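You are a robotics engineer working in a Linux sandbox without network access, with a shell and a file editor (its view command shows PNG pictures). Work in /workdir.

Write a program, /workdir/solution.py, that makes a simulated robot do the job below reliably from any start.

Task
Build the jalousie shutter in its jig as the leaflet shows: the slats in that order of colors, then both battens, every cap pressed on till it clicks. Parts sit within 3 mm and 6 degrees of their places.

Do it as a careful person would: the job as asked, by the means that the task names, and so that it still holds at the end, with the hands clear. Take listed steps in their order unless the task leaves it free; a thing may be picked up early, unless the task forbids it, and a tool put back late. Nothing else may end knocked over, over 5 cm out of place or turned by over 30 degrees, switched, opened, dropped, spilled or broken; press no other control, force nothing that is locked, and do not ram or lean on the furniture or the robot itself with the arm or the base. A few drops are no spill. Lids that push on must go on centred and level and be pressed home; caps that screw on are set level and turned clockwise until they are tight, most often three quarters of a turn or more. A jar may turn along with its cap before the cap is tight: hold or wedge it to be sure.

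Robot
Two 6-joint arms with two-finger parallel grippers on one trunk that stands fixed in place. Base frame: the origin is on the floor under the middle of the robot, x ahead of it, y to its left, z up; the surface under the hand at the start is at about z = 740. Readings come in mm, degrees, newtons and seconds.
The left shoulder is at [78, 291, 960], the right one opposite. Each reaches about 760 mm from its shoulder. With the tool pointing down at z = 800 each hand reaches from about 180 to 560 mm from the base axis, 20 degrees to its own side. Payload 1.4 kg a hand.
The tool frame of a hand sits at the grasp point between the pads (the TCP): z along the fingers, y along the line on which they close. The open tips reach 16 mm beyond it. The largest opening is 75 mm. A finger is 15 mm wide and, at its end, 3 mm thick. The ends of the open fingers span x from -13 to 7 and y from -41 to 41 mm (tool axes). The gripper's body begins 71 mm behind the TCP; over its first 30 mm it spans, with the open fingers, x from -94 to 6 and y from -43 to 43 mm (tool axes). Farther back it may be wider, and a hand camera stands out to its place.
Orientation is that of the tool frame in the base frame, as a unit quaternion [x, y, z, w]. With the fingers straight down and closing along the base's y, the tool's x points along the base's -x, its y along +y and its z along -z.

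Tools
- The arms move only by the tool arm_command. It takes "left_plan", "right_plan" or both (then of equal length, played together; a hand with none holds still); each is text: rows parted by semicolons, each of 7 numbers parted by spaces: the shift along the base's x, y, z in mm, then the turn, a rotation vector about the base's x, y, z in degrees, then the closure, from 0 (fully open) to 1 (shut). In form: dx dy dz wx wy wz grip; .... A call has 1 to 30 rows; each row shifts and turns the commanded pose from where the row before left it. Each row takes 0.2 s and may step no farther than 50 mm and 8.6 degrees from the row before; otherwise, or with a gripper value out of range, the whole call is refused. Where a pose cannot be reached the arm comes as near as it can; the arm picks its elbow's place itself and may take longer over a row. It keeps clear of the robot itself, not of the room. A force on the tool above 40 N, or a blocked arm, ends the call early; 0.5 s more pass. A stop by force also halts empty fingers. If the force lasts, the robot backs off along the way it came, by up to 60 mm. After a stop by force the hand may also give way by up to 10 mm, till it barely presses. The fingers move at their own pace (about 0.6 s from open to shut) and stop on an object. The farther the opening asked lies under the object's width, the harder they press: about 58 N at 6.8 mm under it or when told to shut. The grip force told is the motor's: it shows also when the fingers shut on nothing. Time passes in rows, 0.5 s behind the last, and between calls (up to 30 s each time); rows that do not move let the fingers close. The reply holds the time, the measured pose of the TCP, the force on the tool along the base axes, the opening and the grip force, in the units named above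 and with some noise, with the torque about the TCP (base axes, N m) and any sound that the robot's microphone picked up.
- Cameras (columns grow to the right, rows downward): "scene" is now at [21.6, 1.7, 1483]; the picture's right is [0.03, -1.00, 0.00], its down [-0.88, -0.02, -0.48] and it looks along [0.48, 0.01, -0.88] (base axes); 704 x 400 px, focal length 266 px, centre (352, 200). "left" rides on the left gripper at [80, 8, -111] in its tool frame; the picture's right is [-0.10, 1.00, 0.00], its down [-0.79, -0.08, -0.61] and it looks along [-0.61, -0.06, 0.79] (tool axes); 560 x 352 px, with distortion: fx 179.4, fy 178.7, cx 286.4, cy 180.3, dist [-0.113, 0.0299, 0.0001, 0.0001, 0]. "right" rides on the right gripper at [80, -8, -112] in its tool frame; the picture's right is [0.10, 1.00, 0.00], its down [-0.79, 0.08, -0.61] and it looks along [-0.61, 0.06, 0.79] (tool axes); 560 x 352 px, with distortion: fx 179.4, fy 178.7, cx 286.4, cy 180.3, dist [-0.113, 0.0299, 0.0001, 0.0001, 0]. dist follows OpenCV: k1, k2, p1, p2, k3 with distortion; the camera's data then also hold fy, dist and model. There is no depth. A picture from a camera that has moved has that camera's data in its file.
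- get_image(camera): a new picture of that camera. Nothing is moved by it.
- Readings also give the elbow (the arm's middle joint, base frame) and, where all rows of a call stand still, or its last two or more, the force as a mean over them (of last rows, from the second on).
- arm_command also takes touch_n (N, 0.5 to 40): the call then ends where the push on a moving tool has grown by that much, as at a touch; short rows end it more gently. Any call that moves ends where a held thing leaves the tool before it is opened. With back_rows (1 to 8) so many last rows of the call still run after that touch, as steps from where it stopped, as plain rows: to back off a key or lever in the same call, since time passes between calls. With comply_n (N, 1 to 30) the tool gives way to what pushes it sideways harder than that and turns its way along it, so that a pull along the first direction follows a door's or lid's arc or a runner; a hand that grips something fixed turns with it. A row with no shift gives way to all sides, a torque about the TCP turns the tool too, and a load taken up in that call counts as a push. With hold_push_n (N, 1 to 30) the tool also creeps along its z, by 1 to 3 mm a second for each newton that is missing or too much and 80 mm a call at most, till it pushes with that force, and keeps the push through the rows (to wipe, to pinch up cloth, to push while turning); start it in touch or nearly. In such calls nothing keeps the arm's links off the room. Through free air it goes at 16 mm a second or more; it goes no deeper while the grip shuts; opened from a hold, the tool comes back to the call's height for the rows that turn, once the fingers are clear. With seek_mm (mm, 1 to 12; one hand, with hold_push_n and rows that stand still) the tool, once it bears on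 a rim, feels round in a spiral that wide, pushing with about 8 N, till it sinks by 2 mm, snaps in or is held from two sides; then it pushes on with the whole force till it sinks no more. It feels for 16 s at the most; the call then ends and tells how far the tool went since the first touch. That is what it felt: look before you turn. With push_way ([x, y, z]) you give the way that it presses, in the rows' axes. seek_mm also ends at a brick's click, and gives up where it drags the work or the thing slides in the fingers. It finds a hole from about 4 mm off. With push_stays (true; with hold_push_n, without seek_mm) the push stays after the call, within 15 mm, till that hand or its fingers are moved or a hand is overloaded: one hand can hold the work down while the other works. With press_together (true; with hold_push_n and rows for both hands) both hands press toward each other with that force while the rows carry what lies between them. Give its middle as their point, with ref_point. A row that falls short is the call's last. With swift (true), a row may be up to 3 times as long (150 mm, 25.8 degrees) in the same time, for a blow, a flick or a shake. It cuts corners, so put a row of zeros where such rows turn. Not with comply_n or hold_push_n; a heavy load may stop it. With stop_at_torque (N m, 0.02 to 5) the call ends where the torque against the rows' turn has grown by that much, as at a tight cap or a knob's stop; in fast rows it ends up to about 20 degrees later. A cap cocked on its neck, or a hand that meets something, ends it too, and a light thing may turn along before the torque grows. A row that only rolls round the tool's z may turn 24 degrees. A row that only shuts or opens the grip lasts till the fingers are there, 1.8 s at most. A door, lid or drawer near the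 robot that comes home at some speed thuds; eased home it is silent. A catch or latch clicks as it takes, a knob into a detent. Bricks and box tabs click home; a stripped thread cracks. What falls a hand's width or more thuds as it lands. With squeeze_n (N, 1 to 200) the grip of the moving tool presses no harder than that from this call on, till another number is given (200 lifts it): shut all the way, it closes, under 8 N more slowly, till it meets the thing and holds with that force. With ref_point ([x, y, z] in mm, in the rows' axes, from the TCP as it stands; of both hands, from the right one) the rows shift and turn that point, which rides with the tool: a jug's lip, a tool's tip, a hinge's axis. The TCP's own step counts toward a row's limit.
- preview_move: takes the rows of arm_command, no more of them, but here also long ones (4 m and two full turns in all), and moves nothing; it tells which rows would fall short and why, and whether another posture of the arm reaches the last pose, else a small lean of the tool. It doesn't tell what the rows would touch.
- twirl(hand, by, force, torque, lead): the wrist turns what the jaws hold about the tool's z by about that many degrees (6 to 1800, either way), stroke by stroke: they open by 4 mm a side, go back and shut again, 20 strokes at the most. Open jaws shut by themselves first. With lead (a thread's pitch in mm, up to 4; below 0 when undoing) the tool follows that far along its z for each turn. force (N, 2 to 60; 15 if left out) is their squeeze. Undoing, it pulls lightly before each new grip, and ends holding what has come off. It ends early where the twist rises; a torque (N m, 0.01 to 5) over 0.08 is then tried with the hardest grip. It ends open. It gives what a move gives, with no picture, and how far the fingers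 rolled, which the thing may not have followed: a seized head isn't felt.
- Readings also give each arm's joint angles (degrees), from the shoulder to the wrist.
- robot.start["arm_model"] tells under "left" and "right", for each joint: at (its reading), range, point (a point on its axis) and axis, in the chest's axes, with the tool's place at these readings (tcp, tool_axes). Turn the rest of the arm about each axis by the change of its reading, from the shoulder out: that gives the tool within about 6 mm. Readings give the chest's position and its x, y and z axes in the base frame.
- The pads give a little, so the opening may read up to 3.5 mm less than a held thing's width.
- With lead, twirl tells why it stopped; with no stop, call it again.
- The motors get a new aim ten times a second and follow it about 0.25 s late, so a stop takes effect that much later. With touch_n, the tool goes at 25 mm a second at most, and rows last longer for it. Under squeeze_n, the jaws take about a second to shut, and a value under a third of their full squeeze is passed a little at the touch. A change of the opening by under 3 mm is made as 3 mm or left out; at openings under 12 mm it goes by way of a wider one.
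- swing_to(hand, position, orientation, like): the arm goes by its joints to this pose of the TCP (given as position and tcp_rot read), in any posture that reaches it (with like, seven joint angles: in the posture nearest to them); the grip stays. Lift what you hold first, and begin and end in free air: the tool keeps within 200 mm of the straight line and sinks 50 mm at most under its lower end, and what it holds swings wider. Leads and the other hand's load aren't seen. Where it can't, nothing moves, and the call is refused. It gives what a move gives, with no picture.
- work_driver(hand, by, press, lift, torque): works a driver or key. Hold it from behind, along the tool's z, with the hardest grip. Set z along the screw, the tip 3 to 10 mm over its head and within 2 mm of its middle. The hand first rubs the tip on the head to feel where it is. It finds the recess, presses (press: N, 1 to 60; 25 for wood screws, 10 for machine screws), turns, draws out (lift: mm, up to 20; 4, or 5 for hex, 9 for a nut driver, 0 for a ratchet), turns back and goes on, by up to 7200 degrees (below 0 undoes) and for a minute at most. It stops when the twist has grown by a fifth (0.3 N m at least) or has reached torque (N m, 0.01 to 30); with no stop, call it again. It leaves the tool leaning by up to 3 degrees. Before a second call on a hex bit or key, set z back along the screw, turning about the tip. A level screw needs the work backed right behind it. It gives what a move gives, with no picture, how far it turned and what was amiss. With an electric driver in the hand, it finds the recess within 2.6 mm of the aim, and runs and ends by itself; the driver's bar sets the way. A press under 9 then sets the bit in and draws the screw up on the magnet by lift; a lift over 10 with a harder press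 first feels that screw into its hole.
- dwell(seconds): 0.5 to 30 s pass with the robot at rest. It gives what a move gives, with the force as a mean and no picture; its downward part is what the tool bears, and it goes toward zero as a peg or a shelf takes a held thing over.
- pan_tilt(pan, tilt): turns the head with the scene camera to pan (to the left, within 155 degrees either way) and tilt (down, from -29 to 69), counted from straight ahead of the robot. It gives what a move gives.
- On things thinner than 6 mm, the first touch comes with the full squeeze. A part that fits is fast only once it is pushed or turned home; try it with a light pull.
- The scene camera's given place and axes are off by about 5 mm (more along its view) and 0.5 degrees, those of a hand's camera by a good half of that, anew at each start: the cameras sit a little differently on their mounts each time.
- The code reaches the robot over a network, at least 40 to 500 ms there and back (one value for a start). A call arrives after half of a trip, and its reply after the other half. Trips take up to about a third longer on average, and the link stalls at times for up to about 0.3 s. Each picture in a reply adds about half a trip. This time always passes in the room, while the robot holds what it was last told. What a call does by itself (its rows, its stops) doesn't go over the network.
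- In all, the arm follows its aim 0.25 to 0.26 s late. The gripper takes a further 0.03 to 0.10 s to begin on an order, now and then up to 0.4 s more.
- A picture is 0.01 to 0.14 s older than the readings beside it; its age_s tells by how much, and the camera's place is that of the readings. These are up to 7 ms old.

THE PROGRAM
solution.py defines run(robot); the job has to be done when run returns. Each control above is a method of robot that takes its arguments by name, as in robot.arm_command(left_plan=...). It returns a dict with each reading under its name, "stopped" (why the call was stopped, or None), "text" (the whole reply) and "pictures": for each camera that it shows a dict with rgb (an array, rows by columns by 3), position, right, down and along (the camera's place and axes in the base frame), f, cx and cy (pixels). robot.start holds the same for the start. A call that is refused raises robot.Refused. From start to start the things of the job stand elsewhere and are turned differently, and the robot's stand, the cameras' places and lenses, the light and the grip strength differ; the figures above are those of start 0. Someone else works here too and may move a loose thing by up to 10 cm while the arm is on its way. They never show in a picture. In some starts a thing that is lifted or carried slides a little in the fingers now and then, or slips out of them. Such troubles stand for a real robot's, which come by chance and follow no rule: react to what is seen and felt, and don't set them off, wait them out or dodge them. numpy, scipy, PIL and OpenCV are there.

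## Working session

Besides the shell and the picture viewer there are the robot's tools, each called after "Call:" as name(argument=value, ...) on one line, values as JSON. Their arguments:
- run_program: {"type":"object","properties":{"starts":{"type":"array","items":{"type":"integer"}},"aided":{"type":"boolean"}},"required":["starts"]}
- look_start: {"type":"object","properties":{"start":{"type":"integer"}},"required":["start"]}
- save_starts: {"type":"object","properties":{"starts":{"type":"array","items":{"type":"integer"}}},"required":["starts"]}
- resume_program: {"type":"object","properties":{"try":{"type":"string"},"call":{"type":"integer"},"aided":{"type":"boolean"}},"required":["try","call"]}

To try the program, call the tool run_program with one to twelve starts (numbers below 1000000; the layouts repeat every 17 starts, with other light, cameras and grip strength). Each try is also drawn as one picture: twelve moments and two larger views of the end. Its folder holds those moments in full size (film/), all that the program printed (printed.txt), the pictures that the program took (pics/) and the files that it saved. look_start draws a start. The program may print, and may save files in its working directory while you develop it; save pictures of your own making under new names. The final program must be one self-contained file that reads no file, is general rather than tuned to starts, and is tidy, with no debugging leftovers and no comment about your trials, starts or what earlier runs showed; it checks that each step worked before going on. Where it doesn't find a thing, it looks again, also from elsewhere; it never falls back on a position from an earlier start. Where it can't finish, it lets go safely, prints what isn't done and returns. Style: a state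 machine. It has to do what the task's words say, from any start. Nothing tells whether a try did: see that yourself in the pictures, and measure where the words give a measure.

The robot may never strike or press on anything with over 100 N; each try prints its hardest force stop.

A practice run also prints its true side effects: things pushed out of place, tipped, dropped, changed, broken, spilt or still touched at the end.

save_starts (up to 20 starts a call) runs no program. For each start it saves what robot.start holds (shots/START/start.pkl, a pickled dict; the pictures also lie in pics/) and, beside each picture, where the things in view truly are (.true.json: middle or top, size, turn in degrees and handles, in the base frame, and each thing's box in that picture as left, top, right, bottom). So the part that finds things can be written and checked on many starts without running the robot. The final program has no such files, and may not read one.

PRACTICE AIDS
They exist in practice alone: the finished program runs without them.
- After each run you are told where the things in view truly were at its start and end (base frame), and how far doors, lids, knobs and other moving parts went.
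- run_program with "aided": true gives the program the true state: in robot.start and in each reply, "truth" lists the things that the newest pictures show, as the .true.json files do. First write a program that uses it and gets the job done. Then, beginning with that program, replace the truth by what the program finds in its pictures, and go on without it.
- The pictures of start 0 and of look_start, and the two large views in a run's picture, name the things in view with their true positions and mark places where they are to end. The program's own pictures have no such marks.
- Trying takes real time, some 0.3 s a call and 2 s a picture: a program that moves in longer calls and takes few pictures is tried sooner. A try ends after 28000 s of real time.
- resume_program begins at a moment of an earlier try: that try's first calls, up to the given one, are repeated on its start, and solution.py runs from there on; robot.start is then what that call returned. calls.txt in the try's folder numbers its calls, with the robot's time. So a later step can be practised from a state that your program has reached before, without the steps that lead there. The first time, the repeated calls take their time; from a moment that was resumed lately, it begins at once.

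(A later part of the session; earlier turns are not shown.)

Call:
run_program(starts=[212,213,214,215,216,217,218,219,220,224,225,228])

```text
start 212: the program ran to its end; ended at 1427 s after 508 calls; force stops 0; side effects: none; picture: runs/033_start212/film.png
truly, at the start (base frame, mm): blue slat middle [545.0, 359.0, 771.0], turned -103.0 degrees; yellow slat middle [580.0, 515.0, 771.0], turned -103.0 degrees; red slat middle [554.0, 398.0, 771.0], turned -103.0 degrees; yellow slat middle [536.0, 320.0, 771.0], turned -103.0 degrees; blue slat middle [571.0, 476.0, 771.0], turned -103.0 degrees; red slat middle [563.0, 437.0, 771.0], turned -103.0 degrees; green batten middle [660.0, -173.0, 744.0], turned -2.0 degrees; green batten middle [668.0, -309.0, 744.0], turned 22.0 degrees; brass dome cap middle [355.0, -200.0, 747.0], turned -159.0 degrees; brass dome cap middle [292.0, -320.0, 747.0], turned -150.0 degrees; brass dome cap middle [295.0, -77.0, 747.0], turned 88.0 degrees; brass dome cap middle [460.0, -341.0, 747.0], turned 77.0 degrees; shutter frame middle [545.0, 80.0, 773.0], turned -90.0 degrees; slat holder middle [558.0, 417.0, 751.0], turned -103.0 degrees
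truly, at the end (base frame, mm): blue slat middle [546.0, 172.0, 765.0], turned -90.0 degrees; yellow slat middle [545.0, 64.0, 765.0], turned -90.0 degrees; red slat middle [545.0, 100.0, 765.0], turned -90.0 degrees; yellow slat middle [545.0, 136.0, 765.0], turned -90.0 degrees; blue slat middle [545.0, 28.0, 765.0], turned -90.0 degrees; red slat middle [546.0, -8.0, 765.0], turned 90.0 degrees; green batten middle [463.0, 80.0, 792.0], turned 90.0 degrees; green batten middle [628.0, 80.0, 792.0], turned 90.0 degrees; brass dome cap middle [463.0, -29.0, 803.0], turned 138.0 degrees; brass dome cap middle [463.0, 191.0, 803.0], turned -159.0 degrees; brass dome cap middle [628.0, 191.0, 803.0], turned -150.0 degrees; brass dome cap middle [628.0, -29.0, 803.0], turned 51.0 degrees; slat holder middle [558.0, 417.0, 751.0], turned -103.0 degrees; yellow fork post middle [600.0, -725.0, 835.0], turned -90.0 degrees
align: the hand has no room with the part as it sits
pick: the ends of the part are not seen where they should be
pick: the part is not where it was seen
present: the right arm finds no free way
the shutter is built
real 2343 s, robot 1427 s, calls 508

start 213: the program ran to its end; ended at 3021 s after 953 calls; force stops 0; side effects: none; picture: runs/033_start213/film.png
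truly, at the start (base frame, mm): blue slat middle [461.0, 226.0, 771.0], turned -109.0 degrees; yellow slat middle [513.0, 377.0, 771.0], turned -109.0 degrees; red slat middle [474.0, 264.0, 771.0], turned -109.0 degrees; yellow slat middle [447.0, 188.0, 771.0], turned -109.0 degrees; blue slat middle [500.0, 339.0, 771.0], turned -109.0 degrees; red slat middle [487.0, 302.0, 771.0], turned -109.0 degrees; green batten middle [454.0, -53.0, 744.0], turned -92.0 degrees; green batten middle [697.0, -293.0, 744.0], turned 6.0 degrees; brass dome cap middle [573.0, -478.0, 747.0], turned -127.0 degrees; brass dome cap middle [493.0, -270.0, 747.0], turned -147.0 degrees; brass dome cap middle [756.0, -379.0, 747.0], turned 20.0 degrees; slat holder middle [480.0, 283.0, 751.0], turned -109.0 degrees
truly, at the end (base frame, mm): blue slat middle [644.0, -60.0, 771.0], turned 91.0 degrees; yellow slat middle [641.0, 48.0, 777.0], turned -89.0 degrees; red slat middle [645.0, -96.0, 769.0], turned -89.0 degrees; yellow slat middle [643.0, -24.0, 773.0], turned 91.0 degrees; blue slat middle [641.0, 84.0, 779.0], turned -89.0 degrees; red slat middle [642.0, 12.0, 775.0], turned -89.0 degrees; green batten middle [725.0, -7.0, 800.0], turned -89.0 degrees; green batten middle [560.0, -10.0, 802.0], turned 91.0 degrees; brass dome cap middle [563.0, -121.0, 807.0], turned -108.0 degrees; brass dome cap middle [723.0, 102.0, 818.0], turned -52.0 degrees; brass dome cap middle [421.0, 101.0, 748.0], turned 162.0 degrees; slat holder middle [480.0, 283.0, 751.0], turned -109.0 degrees
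pick: the ends of the part are not seen where they should be
align: the part is not seen in the hand
align: the part is not seen in the hand
press: the part is not seen in the hand
set_down: the right arm does not come to its pose
press: cap 4 does not click
present: the part is not seen in the hand
present: the part is not seen in the hand
pick: the part is not where it was seen
not done: cap 4
real 4868 s, robot 3021 s, calls 953

start 214: the program ran to its end; ended at 1326 s after 486 calls; force stops 0; side effects: none; picture: runs/033_start214/film.png
truly, at the start (base frame, mm): blue slat middle [463.0, 341.0, 771.0], turned -113.0 degrees; yellow slat middle [525.0, 489.0, 771.0], turned -113.0 degrees; red slat middle [479.0, 378.0, 771.0], turned -113.0 degrees; yellow slat middle [447.0, 305.0, 771.0], turned -113.0 degrees; blue slat middle [510.0, 452.0, 771.0], turned -113.0 degrees; red slat middle [494.0, 415.0, 771.0], turned -113.0 degrees; green batten middle [488.0, -152.0, 744.0], turned 3.0 degrees; green batten middle [667.0, -219.0, 744.0], turned -179.0 degrees; brass dome cap middle [425.0, -424.0, 747.0], turned -160.0 degrees; brass dome cap middle [540.0, -348.0, 747.0], turned -6.0 degrees; brass dome cap middle [612.0, -314.0, 747.0], turned 119.0 degrees; brass dome cap middle [340.0, -300.0, 747.0], turned -44.0 degrees; slat holder middle [486.0, 397.0, 751.0], turned -113.0 degrees; shutter frame middle [545.0, 80.0, 773.0], turned -90.0 degrees
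truly, at the end (base frame, mm): blue slat middle [544.0, 170.0, 765.0], turned -90.0 degrees; yellow slat middle [544.0, 62.0, 765.0], turned -90.0 degrees; red slat middle [544.0, 98.0, 765.0], turned -90.0 degrees; yellow slat middle [544.0, 134.0, 765.0], turned -90.0 degrees; blue slat middle [544.0, 26.0, 765.0], turned -90.0 degrees; red slat middle [544.0, -10.0, 765.0], turned -90.0 degrees; green batten middle [462.0, 80.0, 792.0], turned 90.0 degrees; green batten middle [627.0, 80.0, 792.0], turned -90.0 degrees; brass dome cap middle [462.0, 190.0, 803.0], turned -156.0 degrees; brass dome cap middle [462.0, -30.0, 803.0], turned 54.0 degrees; brass dome cap middle [627.0, 190.0, 803.0], turned 17.0 degrees; slat holder middle [486.0, 397.0, 751.0], turned -113.0 degrees; yellow fork post middle [600.0, -725.0, 835.0], turned -90.0 degrees
pick: the ends of the part are not seen where they should be
pick: the part is not where it was seen
the shutter is built
real 2155 s, robot 1326 s, calls 486

start 215: the program ran to its end; ended at 1271 s after 483 calls; force stops 0; side effects: none; picture: runs/033_start215/film.png
truly, at the start (base frame, mm): blue slat middle [392.0, 436.0, 771.0], turned -96.0 degrees; yellow slat middle [409.0, 595.0, 771.0], turned -96.0 degrees; red slat middle [396.0, 476.0, 771.0], turned -96.0 degrees; yellow slat middle [388.0, 396.0, 771.0], turned -96.0 degrees; blue slat middle [404.0, 555.0, 771.0], turned -96.0 degrees; red slat middle [400.0, 516.0, 771.0], turned -96.0 degrees; green batten middle [704.0, -19.0, 744.0], turned 3.0 degrees; green batten middle [499.0, -319.0, 744.0], turned -86.0 degrees; brass dome cap middle [535.0, -95.0, 747.0], turned -2.0 degrees; brass dome cap middle [351.0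, -273.0, 747.0], turned 92.0 degrees; brass dome cap middle [559.0, -172.0, 747.0], turned -96.0 degrees; brass dome cap middle [439.0, -142.0, 747.0], turned -12.0 degrees; shutter frame middle [545.0, 180.0, 773.0], turned -90.0 degrees; slat holder middle [398.0, 496.0, 751.0], turned -96.0 degrees; yellow fork post middle [600.0, -625.0, 835.0], turned -90.0 degrees; yellow fork post middle [600.0, -685.0, 835.0], turned -90.0 degrees
truly, at the end (base frame, mm): blue slat middle [545.0, 271.0, 765.0], turned -90.0 degrees; yellow slat middle [544.0, 163.0, 765.0], turned -90.0 degrees; red slat middle [545.0, 199.0, 765.0], turned -90.0 degrees; yellow slat middle [545.0, 235.0, 765.0], turned -90.0 degrees; blue slat middle [544.0, 127.0, 765.0], turned -90.0 degrees; red slat middle [545.0, 91.0, 765.0], turned -90.0 degrees; green batten middle [463.0, 179.0, 792.0], turned 90.0 degrees; green batten middle [628.0, 180.0, 792.0], turned -90.0 degrees; brass dome cap middle [463.0, 290.0, 803.0], turned 97.0 degrees; brass dome cap middle [463.0, 70.0, 803.0], turned -58.0 degrees; brass dome cap middle [628.0, 290.0, 803.0], turned 54.0 degrees; slat holder middle [398.0, 496.0, 751.0], turned -96.0 degrees; yellow fork post middle [600.0, -625.0, 835.0], turned -90.0 degrees; yellow fork post middle [600.0, -685.0, 835.0], turned -90.0 degrees; post holder middle [600.0, -715.0, 758.0], turned -90.0 degrees
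present: the right arm finds no free way
the shutter is built
real 2123 s, robot 1271 s, calls 483

start 216: the program ran to its end; ended at 1368 s after 515 calls; force stops 0; side effects: none; picture: runs/033_start216/film.png
truly, at the start (base frame, mm): blue slat middle [466.0, 290.0, 771.0], turned -100.0 degrees; yellow slat middle [494.0, 447.0, 771.0], turned -100.0 degrees; red slat middle [473.0, 329.0, 771.0], turned -100.0 degrees; yellow slat middle [459.0, 250.0, 771.0], turned -100.0 degrees; blue slat middle [487.0, 408.0, 771.0], turned -100.0 degrees; red slat middle [480.0, 369.0, 771.0], turned -100.0 degrees; green batten middle [594.0, -232.0, 744.0], turned -3.0 degrees; green batten middle [465.0, -478.0, 744.0], turned 83.0 degrees; brass dome cap middle [641.0, -284.0, 747.0], turned 121.0 degrees; brass dome cap middle [323.0, -299.0, 747.0], turned 33.0 degrees; brass dome cap middle [309.0, -170.0, 747.0], turned -170.0 degrees; brass dome cap middle [376.0, -97.0, 747.0], turned -142.0 degrees; shutter frame middle [545.0, 30.0, 773.0], turned -90.0 degrees; slat holder middle [477.0, 349.0, 751.0], turned -100.0 degrees
truly, at the end (base frame, mm): blue slat middle [547.0, 122.0, 765.0], turned -90.0 degrees; yellow slat middle [546.0, 14.0, 765.0], turned -90.0 degrees; red slat middle [546.0, -58.0, 765.0], turned -90.0 degrees; yellow slat middle [545.0, 86.0, 765.0], turned -90.0 degrees; blue slat middle [546.0, -22.0, 765.0], turned -90.0 degrees; red slat middle [546.0, 50.0, 765.0], turned -90.0 degrees; green batten middle [629.0, 30.0, 792.0], turned 90.0 degrees; green batten middle [464.0, 30.0, 792.0], turned -90.0 degrees; brass dome cap middle [628.0, -79.0, 803.0], turned 142.0 degrees; brass dome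 cap middle [463.0, 141.0, 803.0], turned 19.0 degrees; brass dome cap middle [628.0, 141.0, 803.0], turned -69.0 degrees; slat holder middle [477.0, 349.0, 751.0], turned -100.0 degrees; yellow fork post middle [600.0, -775.0, 835.0], turned -90.0 degrees
the shutter is built
real 2255 s, robot 1368 s, calls 515

start 217: the program ran to its end; ended at 1451 s after 491 calls; force stops 0; side effects: none; picture: runs/033_start217/film.png
truly, at the start (base frame, mm): blue slat middle [433.0, 368.0, 771.0], turned -120.0 degrees; yellow slat middle [513.0, 506.0, 771.0], turned -120.0 degrees; red slat middle [453.0, 402.0, 771.0], turned -120.0 degrees; yellow slat middle [413.0, 333.0, 771.0], turned -120.0 degrees; blue slat middle [493.0, 471.0, 771.0], turned -120.0 degrees; red slat middle [473.0, 437.0, 771.0], turned -120.0 degrees; green batten middle [558.0, -186.0, 744.0], turned 1.0 degrees; green batten middle [483.0, -284.0, 744.0], turned 1.0 degrees; brass dome cap middle [319.0, -41.0, 747.0], turned 3.0 degrees; brass dome cap middle [597.0, -375.0, 747.0], turned -167.0 degrees; brass dome cap middle [328.0, -112.0, 747.0], turned 44.0 degrees; brass dome cap middle [446.0, -379.0, 747.0], turned -91.0 degrees; shutter frame middle [545.0, 80.0, 773.0], turned -90.0 degrees; slat holder middle [463.0, 419.0, 751.0], turned -120.0 degrees
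truly, at the end (base frame, mm): blue slat middle [544.0, 171.0, 765.0], turned -90.0 degrees; yellow slat middle [544.0, 63.0, 765.0], turned -90.0 degrees; red slat middle [545.0, -9.0, 765.0], turned -90.0 degrees; yellow slat middle [544.0, 135.0, 765.0], turned -90.0 degrees; blue slat middle [545.0, 27.0, 765.0], turned -90.0 degrees; red slat middle [544.0, 99.0, 765.0], turned -90.0 degrees; green batten middle [627.0, 79.0, 792.0], turned 90.0 degrees; green batten middle [462.0, 80.0, 792.0], turned 90.0 degrees; brass dome cap middle [627.0, -30.0, 803.0], turned -163.0 degrees; brass dome cap middle [462.0, 190.0, 803.0], turned 173.0 degrees; brass dome cap middle [462.0, -30.0, 803.0], turned 15.0 degrees; slat holder middle [463.0, 420.0, 751.0], turned -120.0 degrees; yellow fork post middle [600.0, -725.0, 835.0], turned -90.0 degrees
pick: the ends of the part are not seen where they should be
pick: the ends of the part are not seen where they should be
the shutter is built
real 2310 s, robot 1451 s, calls 491

start 218: the program ran to its end; ended at 1896 s after 695 calls; force stops 0; side effects: none; picture: runs/033_start218/film.png
truly, at the start (base frame, mm): blue slat middle [516.0, 359.0, 771.0], turned -85.0 degrees; yellow slat middle [502.0, 519.0, 771.0], turned -85.0 degrees; red slat middle [513.0, 399.0, 771.0], turned -85.0 degrees; yellow slat middle [519.0, 319.0, 771.0], turned -85.0 degrees; blue slat middle [506.0, 479.0, 771.0], turned -85.0 degrees; red slat middle [509.0, 439.0, 771.0], turned -85.0 degrees; green batten middle [585.0, -145.0, 744.0], turned 0.0 degrees; green batten middle [485.0, -230.0, 744.0], turned -2.0 degrees; brass dome cap middle [504.0, -104.0, 747.0], turned 72.0 degrees; brass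 dome cap middle [398.0, -286.0, 747.0], turned 11.0 degrees; brass dome cap middle [591.0, -104.0, 747.0], turned 162.0 degrees; brass dome cap middle [535.0, -314.0, 747.0], turned -148.0 degrees; slat holder middle [511.0, 419.0, 751.0], turned -85.0 degrees
truly, at the end (base frame, mm): blue slat middle [545.0, 172.0, 765.0], turned -90.0 degrees; yellow slat middle [545.0, 64.0, 765.0], turned -90.0 degrees; red slat middle [545.0, 100.0, 765.0], turned -90.0 degrees; yellow slat middle [546.0, 136.0, 765.0], turned -90.0 degrees; blue slat middle [546.0, 28.0, 765.0], turned -90.0 degrees; red slat middle [545.0, -8.0, 765.0], turned -90.0 degrees; green batten middle [628.0, 81.0, 792.0], turned 90.0 degrees; green batten middle [463.0, 81.0, 792.0], turned 90.0 degrees; brass dome cap middle [463.0, 191.0, 803.0], turned 75.0 degrees; brass dome cap middle [628.0, 191.0, 803.0], turned 47.0 degrees; brass dome cap middle [463.0, -29.0, 803.0], turned -165.0 degrees; slat holder middle [511.0, 419.0, 751.0], turned -85.0 degrees; yellow fork post middle [600.0, -725.0, 835.0], turned -90.0 degrees
pick: the ends of the part are not seen where they should be
pick: the ends of the part are not seen where they should be
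pick: the grip missed the part and shut to 0 mm
search: a brass part is not in sight
search: a brass part is not in sight
the shutter is built
real 2880 s, robot 1896 s, calls 695

start 219: the program ran to its end; ended at 1493 s after 518 calls; force stops 0; side effects: none; picture: runs/033_start219/film.png
truly, at the start (base frame, mm): blue slat middle [515.0, 318.0, 771.0], turned -91.0 degrees; yellow slat middle [517.0, 478.0, 771.0], turned -91.0 degrees; red slat middle [515.0, 358.0, 771.0], turned -91.0 degrees; yellow slat middle [515.0, 278.0, 771.0], turned -91.0 degrees; blue slat middle [516.0, 438.0, 771.0], turned -91.0 degrees; red slat middle [516.0, 398.0, 771.0], turned -91.0 degrees; green batten middle [589.0, -181.0, 744.0], turned 4.0 degrees; green batten middle [641.0, -248.0, 744.0], turned 3.0 degrees; brass dome cap middle [365.0, -36.0, 747.0], turned 40.0 degrees; brass dome cap middle [374.0, -316.0, 747.0], turned 38.0 degrees; brass dome cap middle [396.0, -230.0, 747.0], turned 40.0 degrees; brass dome cap middle [431.0, -232.0, 747.0], turned 1.0 degrees; slat holder middle [516.0, 378.0, 751.0], turned -91.0 degrees
truly, at the end (base frame, mm): blue slat middle [595.0, -23.0, 765.0], turned 90.0 degrees; yellow slat middle [596.0, 13.0, 765.0], turned -90.0 degrees; red slat middle [595.0, 49.0, 765.0], turned -90.0 degrees; yellow slat middle [595.0, 85.0, 765.0], turned -90.0 degrees; blue slat middle [595.0, 121.0, 765.0], turned -90.0 degrees; red slat middle [595.0, -59.0, 765.0], turned 90.0 degrees; green batten middle [513.0, 30.0, 792.0], turned 90.0 degrees; green batten middle [678.0, 29.0, 792.0], turned 90.0 degrees; brass dome cap middle [678.0, -80.0, 803.0], turned -38.0 degrees; brass dome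 cap middle [513.0, 140.0, 803.0], turned 162.0 degrees; brass dome cap middle [678.0, 140.0, 803.0], turned 118.0 degrees; brass dome cap middle [513.0, -80.0, 803.0], turned -50.0 degrees; slat holder middle [516.0, 378.0, 751.0], turned -91.0 degrees
hand_over: the part is not seen in the hand
hand_over: the part is not seen in the hand
the shutter is built
real 2408 s, robot 1493 s, calls 518

start 220: the program ran to its end; ended at 1764 s after 612 calls; force stops 0; side effects: none; picture: runs/033_start220/film.png
truly, at the start (base frame, mm): blue slat middle [459.0, 305.0, 771.0], turned -96.0 degrees; yellow slat middle [475.0, 464.0, 771.0], turned -96.0 degrees; red slat middle [463.0, 344.0, 771.0], turned -96.0 degrees; yellow slat middle [455.0, 265.0, 771.0], turned -96.0 degrees; blue slat middle [471.0, 424.0, 771.0], turned -96.0 degrees; red slat middle [467.0, 384.0, 771.0], turned -96.0 degrees; green batten middle [744.0, -195.0, 744.0], turned -1.0 degrees; green batten middle [550.0, -292.0, 744.0], turned -172.0 degrees; brass dome cap middle [581.0, -446.0, 747.0], turned -20.0 degrees; brass dome cap middle [413.0, -394.0, 747.0], turned 104.0 degrees; brass dome cap middle [511.0, -411.0, 747.0], turned 136.0 degrees; brass dome cap middle [362.0, -71.0, 747.0], turned -29.0 degrees; slat holder middle [465.0, 364.0, 751.0], turned -96.0 degrees; shutter frame middle [595.0, 30.0, 773.0], turned -90.0 degrees
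truly, at the end (base frame, mm): blue slat middle [596.0, 122.0, 765.0], turned -90.0 degrees; yellow slat middle [596.0, 14.0, 765.0], turned -90.0 degrees; red slat middle [597.0, -58.0, 765.0], turned -90.0 degrees; yellow slat middle [595.0, 86.0, 765.0], turned -90.0 degrees; blue slat middle [597.0, -22.0, 765.0], turned -90.0 degrees; red slat middle [596.0, 50.0, 765.0], turned -90.0 degrees; green batten middle [513.0, 31.0, 792.0], turned 90.0 degrees; green batten middle [679.0, 31.0, 792.0], turned -90.0 degrees; brass dome cap middle [678.0, -79.0, 803.0], turned -11.0 degrees; brass dome cap middle [514.0, 141.0, 803.0], turned -121.0 degrees; brass dome cap middle [513.0, -79.0, 803.0], turned 176.0 degrees; brass dome cap middle [679.0, 141.0, 803.0], turned 79.0 degrees; slat holder middle [465.0, 364.0, 751.0], turned -96.0 degrees
align: the hand has no room with the part as it sits
align: the part is not seen in the hand
the shutter is built
real 2810 s, robot 1764 s, calls 612

start 224: the program ran to its end; ended at 1525 s after 505 calls; force stops 0; side effects: none; picture: runs/033_start224/film.png
truly, at the start (base frame, mm): blue slat middle [446.0, 404.0, 771.0], turned -101.0 degrees; yellow slat middle [476.0, 561.0, 771.0], turned -101.0 degrees; red slat middle [454.0, 443.0, 771.0], turned -101.0 degrees; yellow slat middle [439.0, 364.0, 771.0], turned -101.0 degrees; blue slat middle [468.0, 522.0, 771.0], turned -101.0 degrees; red slat middle [461.0, 482.0, 771.0], turned -101.0 degrees; green batten middle [628.0, -76.0, 744.0], turned 3.0 degrees; green batten middle [535.0, -160.0, 744.0], turned -2.0 degrees; brass dome cap middle [547.0, -259.0, 747.0], turned 142.0 degrees; brass dome cap middle [328.0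, -125.0, 747.0], turned -122.0 degrees; shutter frame middle [595.0, 130.0, 773.0], turned -90.0 degrees; slat holder middle [457.0, 463.0, 751.0], turned -101.0 degrees
truly, at the end (base frame, mm): blue slat middle [594.0, 220.0, 765.0], turned -90.0 degrees; yellow slat middle [595.0, 112.0, 765.0], turned -90.0 degrees; red slat middle [594.0, 148.0, 765.0], turned -90.0 degrees; yellow slat middle [594.0, 184.0, 765.0], turned -90.0 degrees; blue slat middle [595.0, 76.0, 765.0], turned -90.0 degrees; red slat middle [596.0, 40.0, 765.0], turned -90.0 degrees; green batten middle [512.0, 130.0, 792.0], turned 90.0 degrees; green batten middle [677.0, 130.0, 792.0], turned 90.0 degrees; brass dome cap middle [677.0, 240.0, 803.0], turned -16.0 degrees; brass dome cap middle [677.0, 20.0, 803.0], turned -36.0 degrees; brass dome cap middle [512.0, 239.0, 803.0], turned -121.0 degrees; slat holder middle [457.0, 463.0, 751.0], turned -101.0 degrees
align: the part is not seen in the hand
the shutter is built
real 2485 s, robot 1525 s, calls 505

start 225: the program ran to its end; ended at 1455 s after 550 calls; force stops 0; side effects: none; picture: runs/033_start225/film.png
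truly, at the start (base frame, mm): blue slat middle [423.0, 427.0, 771.0], turned -127.0 degrees; yellow slat middle [520.0, 554.0, 771.0], turned -127.0 degrees; red slat middle [447.0, 458.0, 771.0], turned -127.0 degrees; yellow slat middle [398.0, 395.0, 771.0], turned -127.0 degrees; blue slat middle [496.0, 522.0, 771.0], turned -127.0 degrees; red slat middle [471.0, 490.0, 771.0], turned -127.0 degrees; green batten middle [382.0, -308.0, 744.0], turned -178.0 degrees; green batten middle [429.0, -130.0, 744.0], turned 179.0 degrees; brass dome cap middle [628.0, -338.0, 747.0], turned -180.0 degrees; brass dome cap middle [574.0, -197.0, 747.0], turned -137.0 degrees; brass dome cap middle [375.0, -9.0, 747.0], turned 62.0 degrees; shutter frame middle [595.0, 130.0, 773.0], turned -90.0 degrees; slat holder middle [459.0, 474.0, 751.0], turned -127.0 degrees
truly, at the end (base frame, mm): blue slat middle [594.0, 76.0, 765.0], turned -90.0 degrees; yellow slat middle [594.0, 112.0, 765.0], turned -90.0 degrees; red slat middle [594.0, 40.0, 765.0], turned -90.0 degrees; yellow slat middle [593.0, 184.0, 765.0], turned -90.0 degrees; blue slat middle [593.0, 220.0, 765.0], turned -90.0 degrees; red slat middle [594.0, 148.0, 765.0], turned -90.0 degrees; green batten middle [511.0, 130.0, 792.0], turned -90.0 degrees; green batten middle [677.0, 129.0, 792.0], turned 90.0 degrees; brass dome cap middle [512.0, 19.0, 803.0], turned -119.0 degrees; brass dome cap middle [512.0, 239.0, 803.0], turned -110.0 degrees; brass dome cap middle [677.0, 239.0, 803.0], turned 56.0 degrees; brass dome cap middle [677.0, 19.0, 803.0], turned 128.0 degrees; slat holder middle [459.0, 474.0, 751.0], turned -127.0 degrees; yellow fork post middle [650.0, -675.0, 835.0],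 turned -90.0 degrees
the shutter is built
real 2384 s, robot 1454 s, calls 550

start 228: the program ran to its end; ended at 1804 s after 652 calls; force stops 0; side effects: none; picture: runs/033_start228/film.png
truly, at the start (base frame, mm): blue slat middle [391.0, 206.0, 771.0], turned -127.0 degrees; yellow slat middle [488.0, 333.0, 771.0], turned -127.0 degrees; red slat middle [416.0, 237.0, 771.0], turned -127.0 degrees; yellow slat middle [367.0, 174.0, 771.0], turned -127.0 degrees; blue slat middle [464.0, 301.0, 771.0], turned -127.0 degrees; red slat middle [440.0, 269.0, 771.0], turned -127.0 degrees; green batten middle [587.0, -317.0, 744.0], turned -5.0 degrees; green batten middle [441.0, -448.0, 744.0], turned -9.0 degrees; brass dome cap middle [460.0, -564.0, 747.0], turned 65.0 degrees; brass dome cap middle [671.0, -414.0, 747.0], turned -39.0 degrees; slat holder middle [428.0, 253.0, 751.0], turned -127.0 degrees; shutter frame middle [595.0, -70.0, 773.0], turned -90.0 degrees
truly, at the end (base frame, mm): blue slat middle [595.0, -124.0, 765.0], turned -90.0 degrees; yellow slat middle [595.0, -16.0, 765.0], turned -90.0 degrees; red slat middle [594.0, -52.0, 765.0], turned -90.0 degrees; yellow slat middle [594.0, -88.0, 765.0], turned -90.0 degrees; blue slat middle [593.0, 20.0, 765.0], turned -90.0 degrees; red slat middle [594.0, -160.0, 765.0], turned -90.0 degrees; green batten middle [676.0, -72.0, 792.0], turned 90.0 degrees; green batten middle [511.0, -71.0, 792.0], turned 90.0 degrees; brass dome cap middle [677.0, 39.0, 803.0], turned 97.0 degrees; brass dome cap middle [512.0, 39.0, 803.0], turned 102.0 degrees; brass dome cap middle [676.0, -181.0, 803.0], turned -17.0 degrees; brass dome cap middle [511.0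, -181.0, 803.0], turned 131.0 degrees; slat holder middle [428.0, 253.0, 751.0], turned -127.0 degrees
hand_over: the part is not seen in the hand
press: cap 2 does not click
the shutter is built
real 2909 s, robot 1804 s, calls 652
```

```bash
cd /workdir; grep -n "STATE\|PRINT\|heard" runs/033_start213/dev.txt | cut -c1-230 | awk -F: '{ if (f || /cap 1/) {f=1; print} }' | head -120
```

```text
930:[400 1259s/2072s] STATE choose cap 1 right
932:[400 1259s/2073s] STATE examine cap 1 right
945:[404 1279s/2100s] STATE pick cap 1 right
967:[412 1303s/2123s] STATE carry cap 1 right
968:[412 1303s/2123s] STATE present cap 1 right
980:[417 1321s/2175s] STATE align cap 1 right
996:[424 1342s/2208s] STATE press cap 1 right
999:[425 1345s/2213s] STATE align cap 1 right
1025:[436 1366s/2254s] STATE press cap 1 right
1032:[441 1380s/2281s]       call arm_command right 3  F [2.3, 0.5, 18.8] w 14.6  ['heard: snap']
1037:[444 1386s/2291s] STATE survey cap 1 right
1044:[448 1400s/2303s] STATE choose cap 2 right
1046:[448 1400s/2304s] STATE examine cap 2 right
1059:[452 1419s/2326s] STATE pick cap 2 right
1079:[460 1439s/2342s] STATE carry cap 2 right
1080:[460 1439s/2342s] STATE relay cap 2 right
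1081:[460 1439s/2342s] STATE set_down the table right
1090:[465 1451s/2355s] STATE survey the table right
1095:[467 1457s/2361s] STATE choose cap 2 right
1097:[467 1457s/2362s] STATE examine cap 2 left
1111:[472 1479s/2386s] STATE pick cap 2 left
1129:[480 1501s/2404s] STATE carry cap 2 left
1130:[480 1501s/2404s] STATE present cap 2 left
1141:[484 1518s/2432s] STATE align cap 2 left
1154:[489 1529s/2446s] PRINT align: the part is not seen in the hand
1155:[489 1529s/2446s] STATE recover cap 2 left
1158:[490 1535s/2453s] STATE carry cap 2 left
1159:[490 1535s/2453s] STATE present cap 2 left
1172:[496 1557s/2483s] STATE align cap 2 left
1194:[503 1574s/2505s] STATE press cap 2 left
1197:[504 1577s/2509s] STATE align cap 2 left
1217:[511 1587s/2526s] STATE press cap 2 left
1224:[516 1599s/2550s]       call arm_command left 3  F [-3.4, 1.0, 21.1] w 14.4  ['heard: snap']
1229:[519 1605s/2561s] STATE survey cap 2 left
1235:[522 1618s/2571s] STATE choose cap 3 left
1237:[522 1618s/2571s] STATE examine cap 3 right
1250:[526 1634s/2591s] STATE pick cap 3 right
1270:[536 1659s/2608s] STATE carry cap 3 right
1271:[536 1659s/2608s] STATE present cap 3 right
1283:[540 1674s/2634s] STATE align cap 3 right
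1294:[543 1682s/2645s] PRINT align: the part is not seen in the hand
1295:[543 1682s/2645s] STATE recover cap 3 right
1298:[544 1688s/2649s] STATE carry cap 3 right
1299:[544 1688s/2649s] STATE present cap 3 right
1312:[549 1707s/2681s] STATE align cap 3 right
1323:[552 1715s/2692s] PRINT align: the part is not seen in the hand
1324:[552 1715s/2692s] STATE recover cap 3 right
1327:[553 1721s/2697s] STATE carry cap 3 right
1328:[553 1721s/2697s] STATE present cap 3 right
1340:[558 1741s/2730s] STATE align cap 3 right
1351:[561 1747s/2740s] STATE press cap 3 right
1357:[565 1759s/2762s]       call arm_command right 3  F [-5.7, -2.2, 18.5] w 14.2  ['heard: snap']
1362:[568 1765s/2774s] STATE survey cap 3 right
1368:[571 1778s/2784s] STATE choose cap 4 right
1370:[571 1778s/2784s] STATE examine cap 4 right
1383:[575 1795s/2804s] STATE pick cap 4 right
1401:[585 1819s/2821s] STATE carry cap 4 right
1402:[585 1819s/2821s] STATE present cap 4 right
1413:[589 1834s/2848s] STATE align cap 4 right
1423:[592 1840s/2857s] STATE press cap 4 right
1426:[593 1846s/2866s] STATE align cap 4 right
1436:[596 1848s/2875s] STATE press cap 4 right
1439:[597 1854s/2883s] STATE align cap 4 right
1453:[603 1866s/2900s] STATE press cap 4 right
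1456:[604 1869s/2906s] STATE align cap 4 right
1466:[607 1872s/2914s] STATE press cap 4 right
1481:[613 1882s/2942s] PRINT press: the part is not seen in the hand
1482:[613 1882s/2942s] STATE recover cap 4 right
1485:[614 1889s/2961s] STATE carry cap 4 right
1486:[614 1889s/2961s] STATE present cap 4 right
1498:[619 1906s/2988s] STATE align cap 4 right
1529:[633 1939s/3078s] PRINT align: the part is not seen in the hand
1530:[633 1939s/3078s] STATE recover cap 4 right
1533:[634 1947s/3096s] STATE carry cap 4 right
1534:[634 1947s/3096s] STATE present cap 4 right
1547:[639 1965s/3155s] STATE align cap 4 right
1563:[646 1983s/3209s] PRINT align: the part is not seen in the hand
1564:[646 1983s/3209s] STATE recover cap 4 right
1567:[647 1991s/3226s] STATE carry cap 4 right
1568:[647 1991s/3226s] STATE relay cap 4 right
1569:[647 1991s/3228s] STATE set_down the table right
1577:[654 2013s/3263s] PRINT set_down: the right arm does not come to its pose
1578:[654 2013s/3263s] STATE recover the table right
1581:[655 2015s/3266s] STATE carry the table right
1582:[655 2015s/3266s] STATE set_down the table right
1592:[661 2028s/3278s] STATE survey the table right
1597:[663 2034s/3285s] STATE choose cap 4 right
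1599:[663 2034s/3286s] STATE examine cap 4 left
1612:[667 2058s/3312s] STATE pick cap 4 left
1630:[675 2082s/3329s] STATE carry cap 4 left
1631:[675 2082s/3329s] STATE present cap 4 left
1642:[679 2096s/3353s] STATE align cap 4 left
1679:[698 2146s/3479s] STATE press cap 4 left
1690:[706 2161s/3514s] PRINT press: cap 4 does not click
1691:[706 2161s/3514s] STATE recover cap 4 left
1694:[707 2163s/3520s] STATE carry cap 4 left
1695:[707 2163s/3520s] STATE present cap 4 left
1708:[712 2184s/3555s] PRINT present: the part is not seen in the hand
1709:[712 2184s/3555s] STATE recover cap 4 left
1712:[713 2192s/3560s] STATE carry cap 4 left
1713:[713 2192s/3560s] STATE present cap 4 left
1728:[720 2215s/3596s] PRINT present: the part is not seen in the hand
1729:[720 2215s/3596s] STATE recover cap 4 left
1732:[721 2223s/3601s] STATE carry cap 4 left
1733:[721 2223s/3601s] STATE relay cap 4 left
1734:[721 2223s/3602s] STATE set_down the table left
1748:[731 2252s/3629s] STATE survey the table left
1753:[733 2258s/3636s] STATE choose cap 4 left
1755:[733 2258s/3636s] STATE examine cap 4 left
1768:[737 2281s/3660s] STATE pick cap 4 left
1786:[745 2302s/3678s] STATE carry cap 4 left
1787:[745 2302s/3678s] STATE present cap 4 left
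1798:[749 2319s/3705s] STATE align cap 4 left
1829:[763 2352s/3806s] PRINT align: the part is not seen in the hand
1830:[763 2352s/3806s] STATE recover cap 4 left
1833:[764 2361s/3821s] STATE carry cap 4 left
1834:[764 2361s/3821s] STATE present cap 4 left
1847:[770 2383s/3857s] STATE align cap 4 left
1863:[777 2398s/3907s] PRINT align: the part is not seen in the hand
1864:[777 2398s/3907s] STATE recover cap 4 left
```

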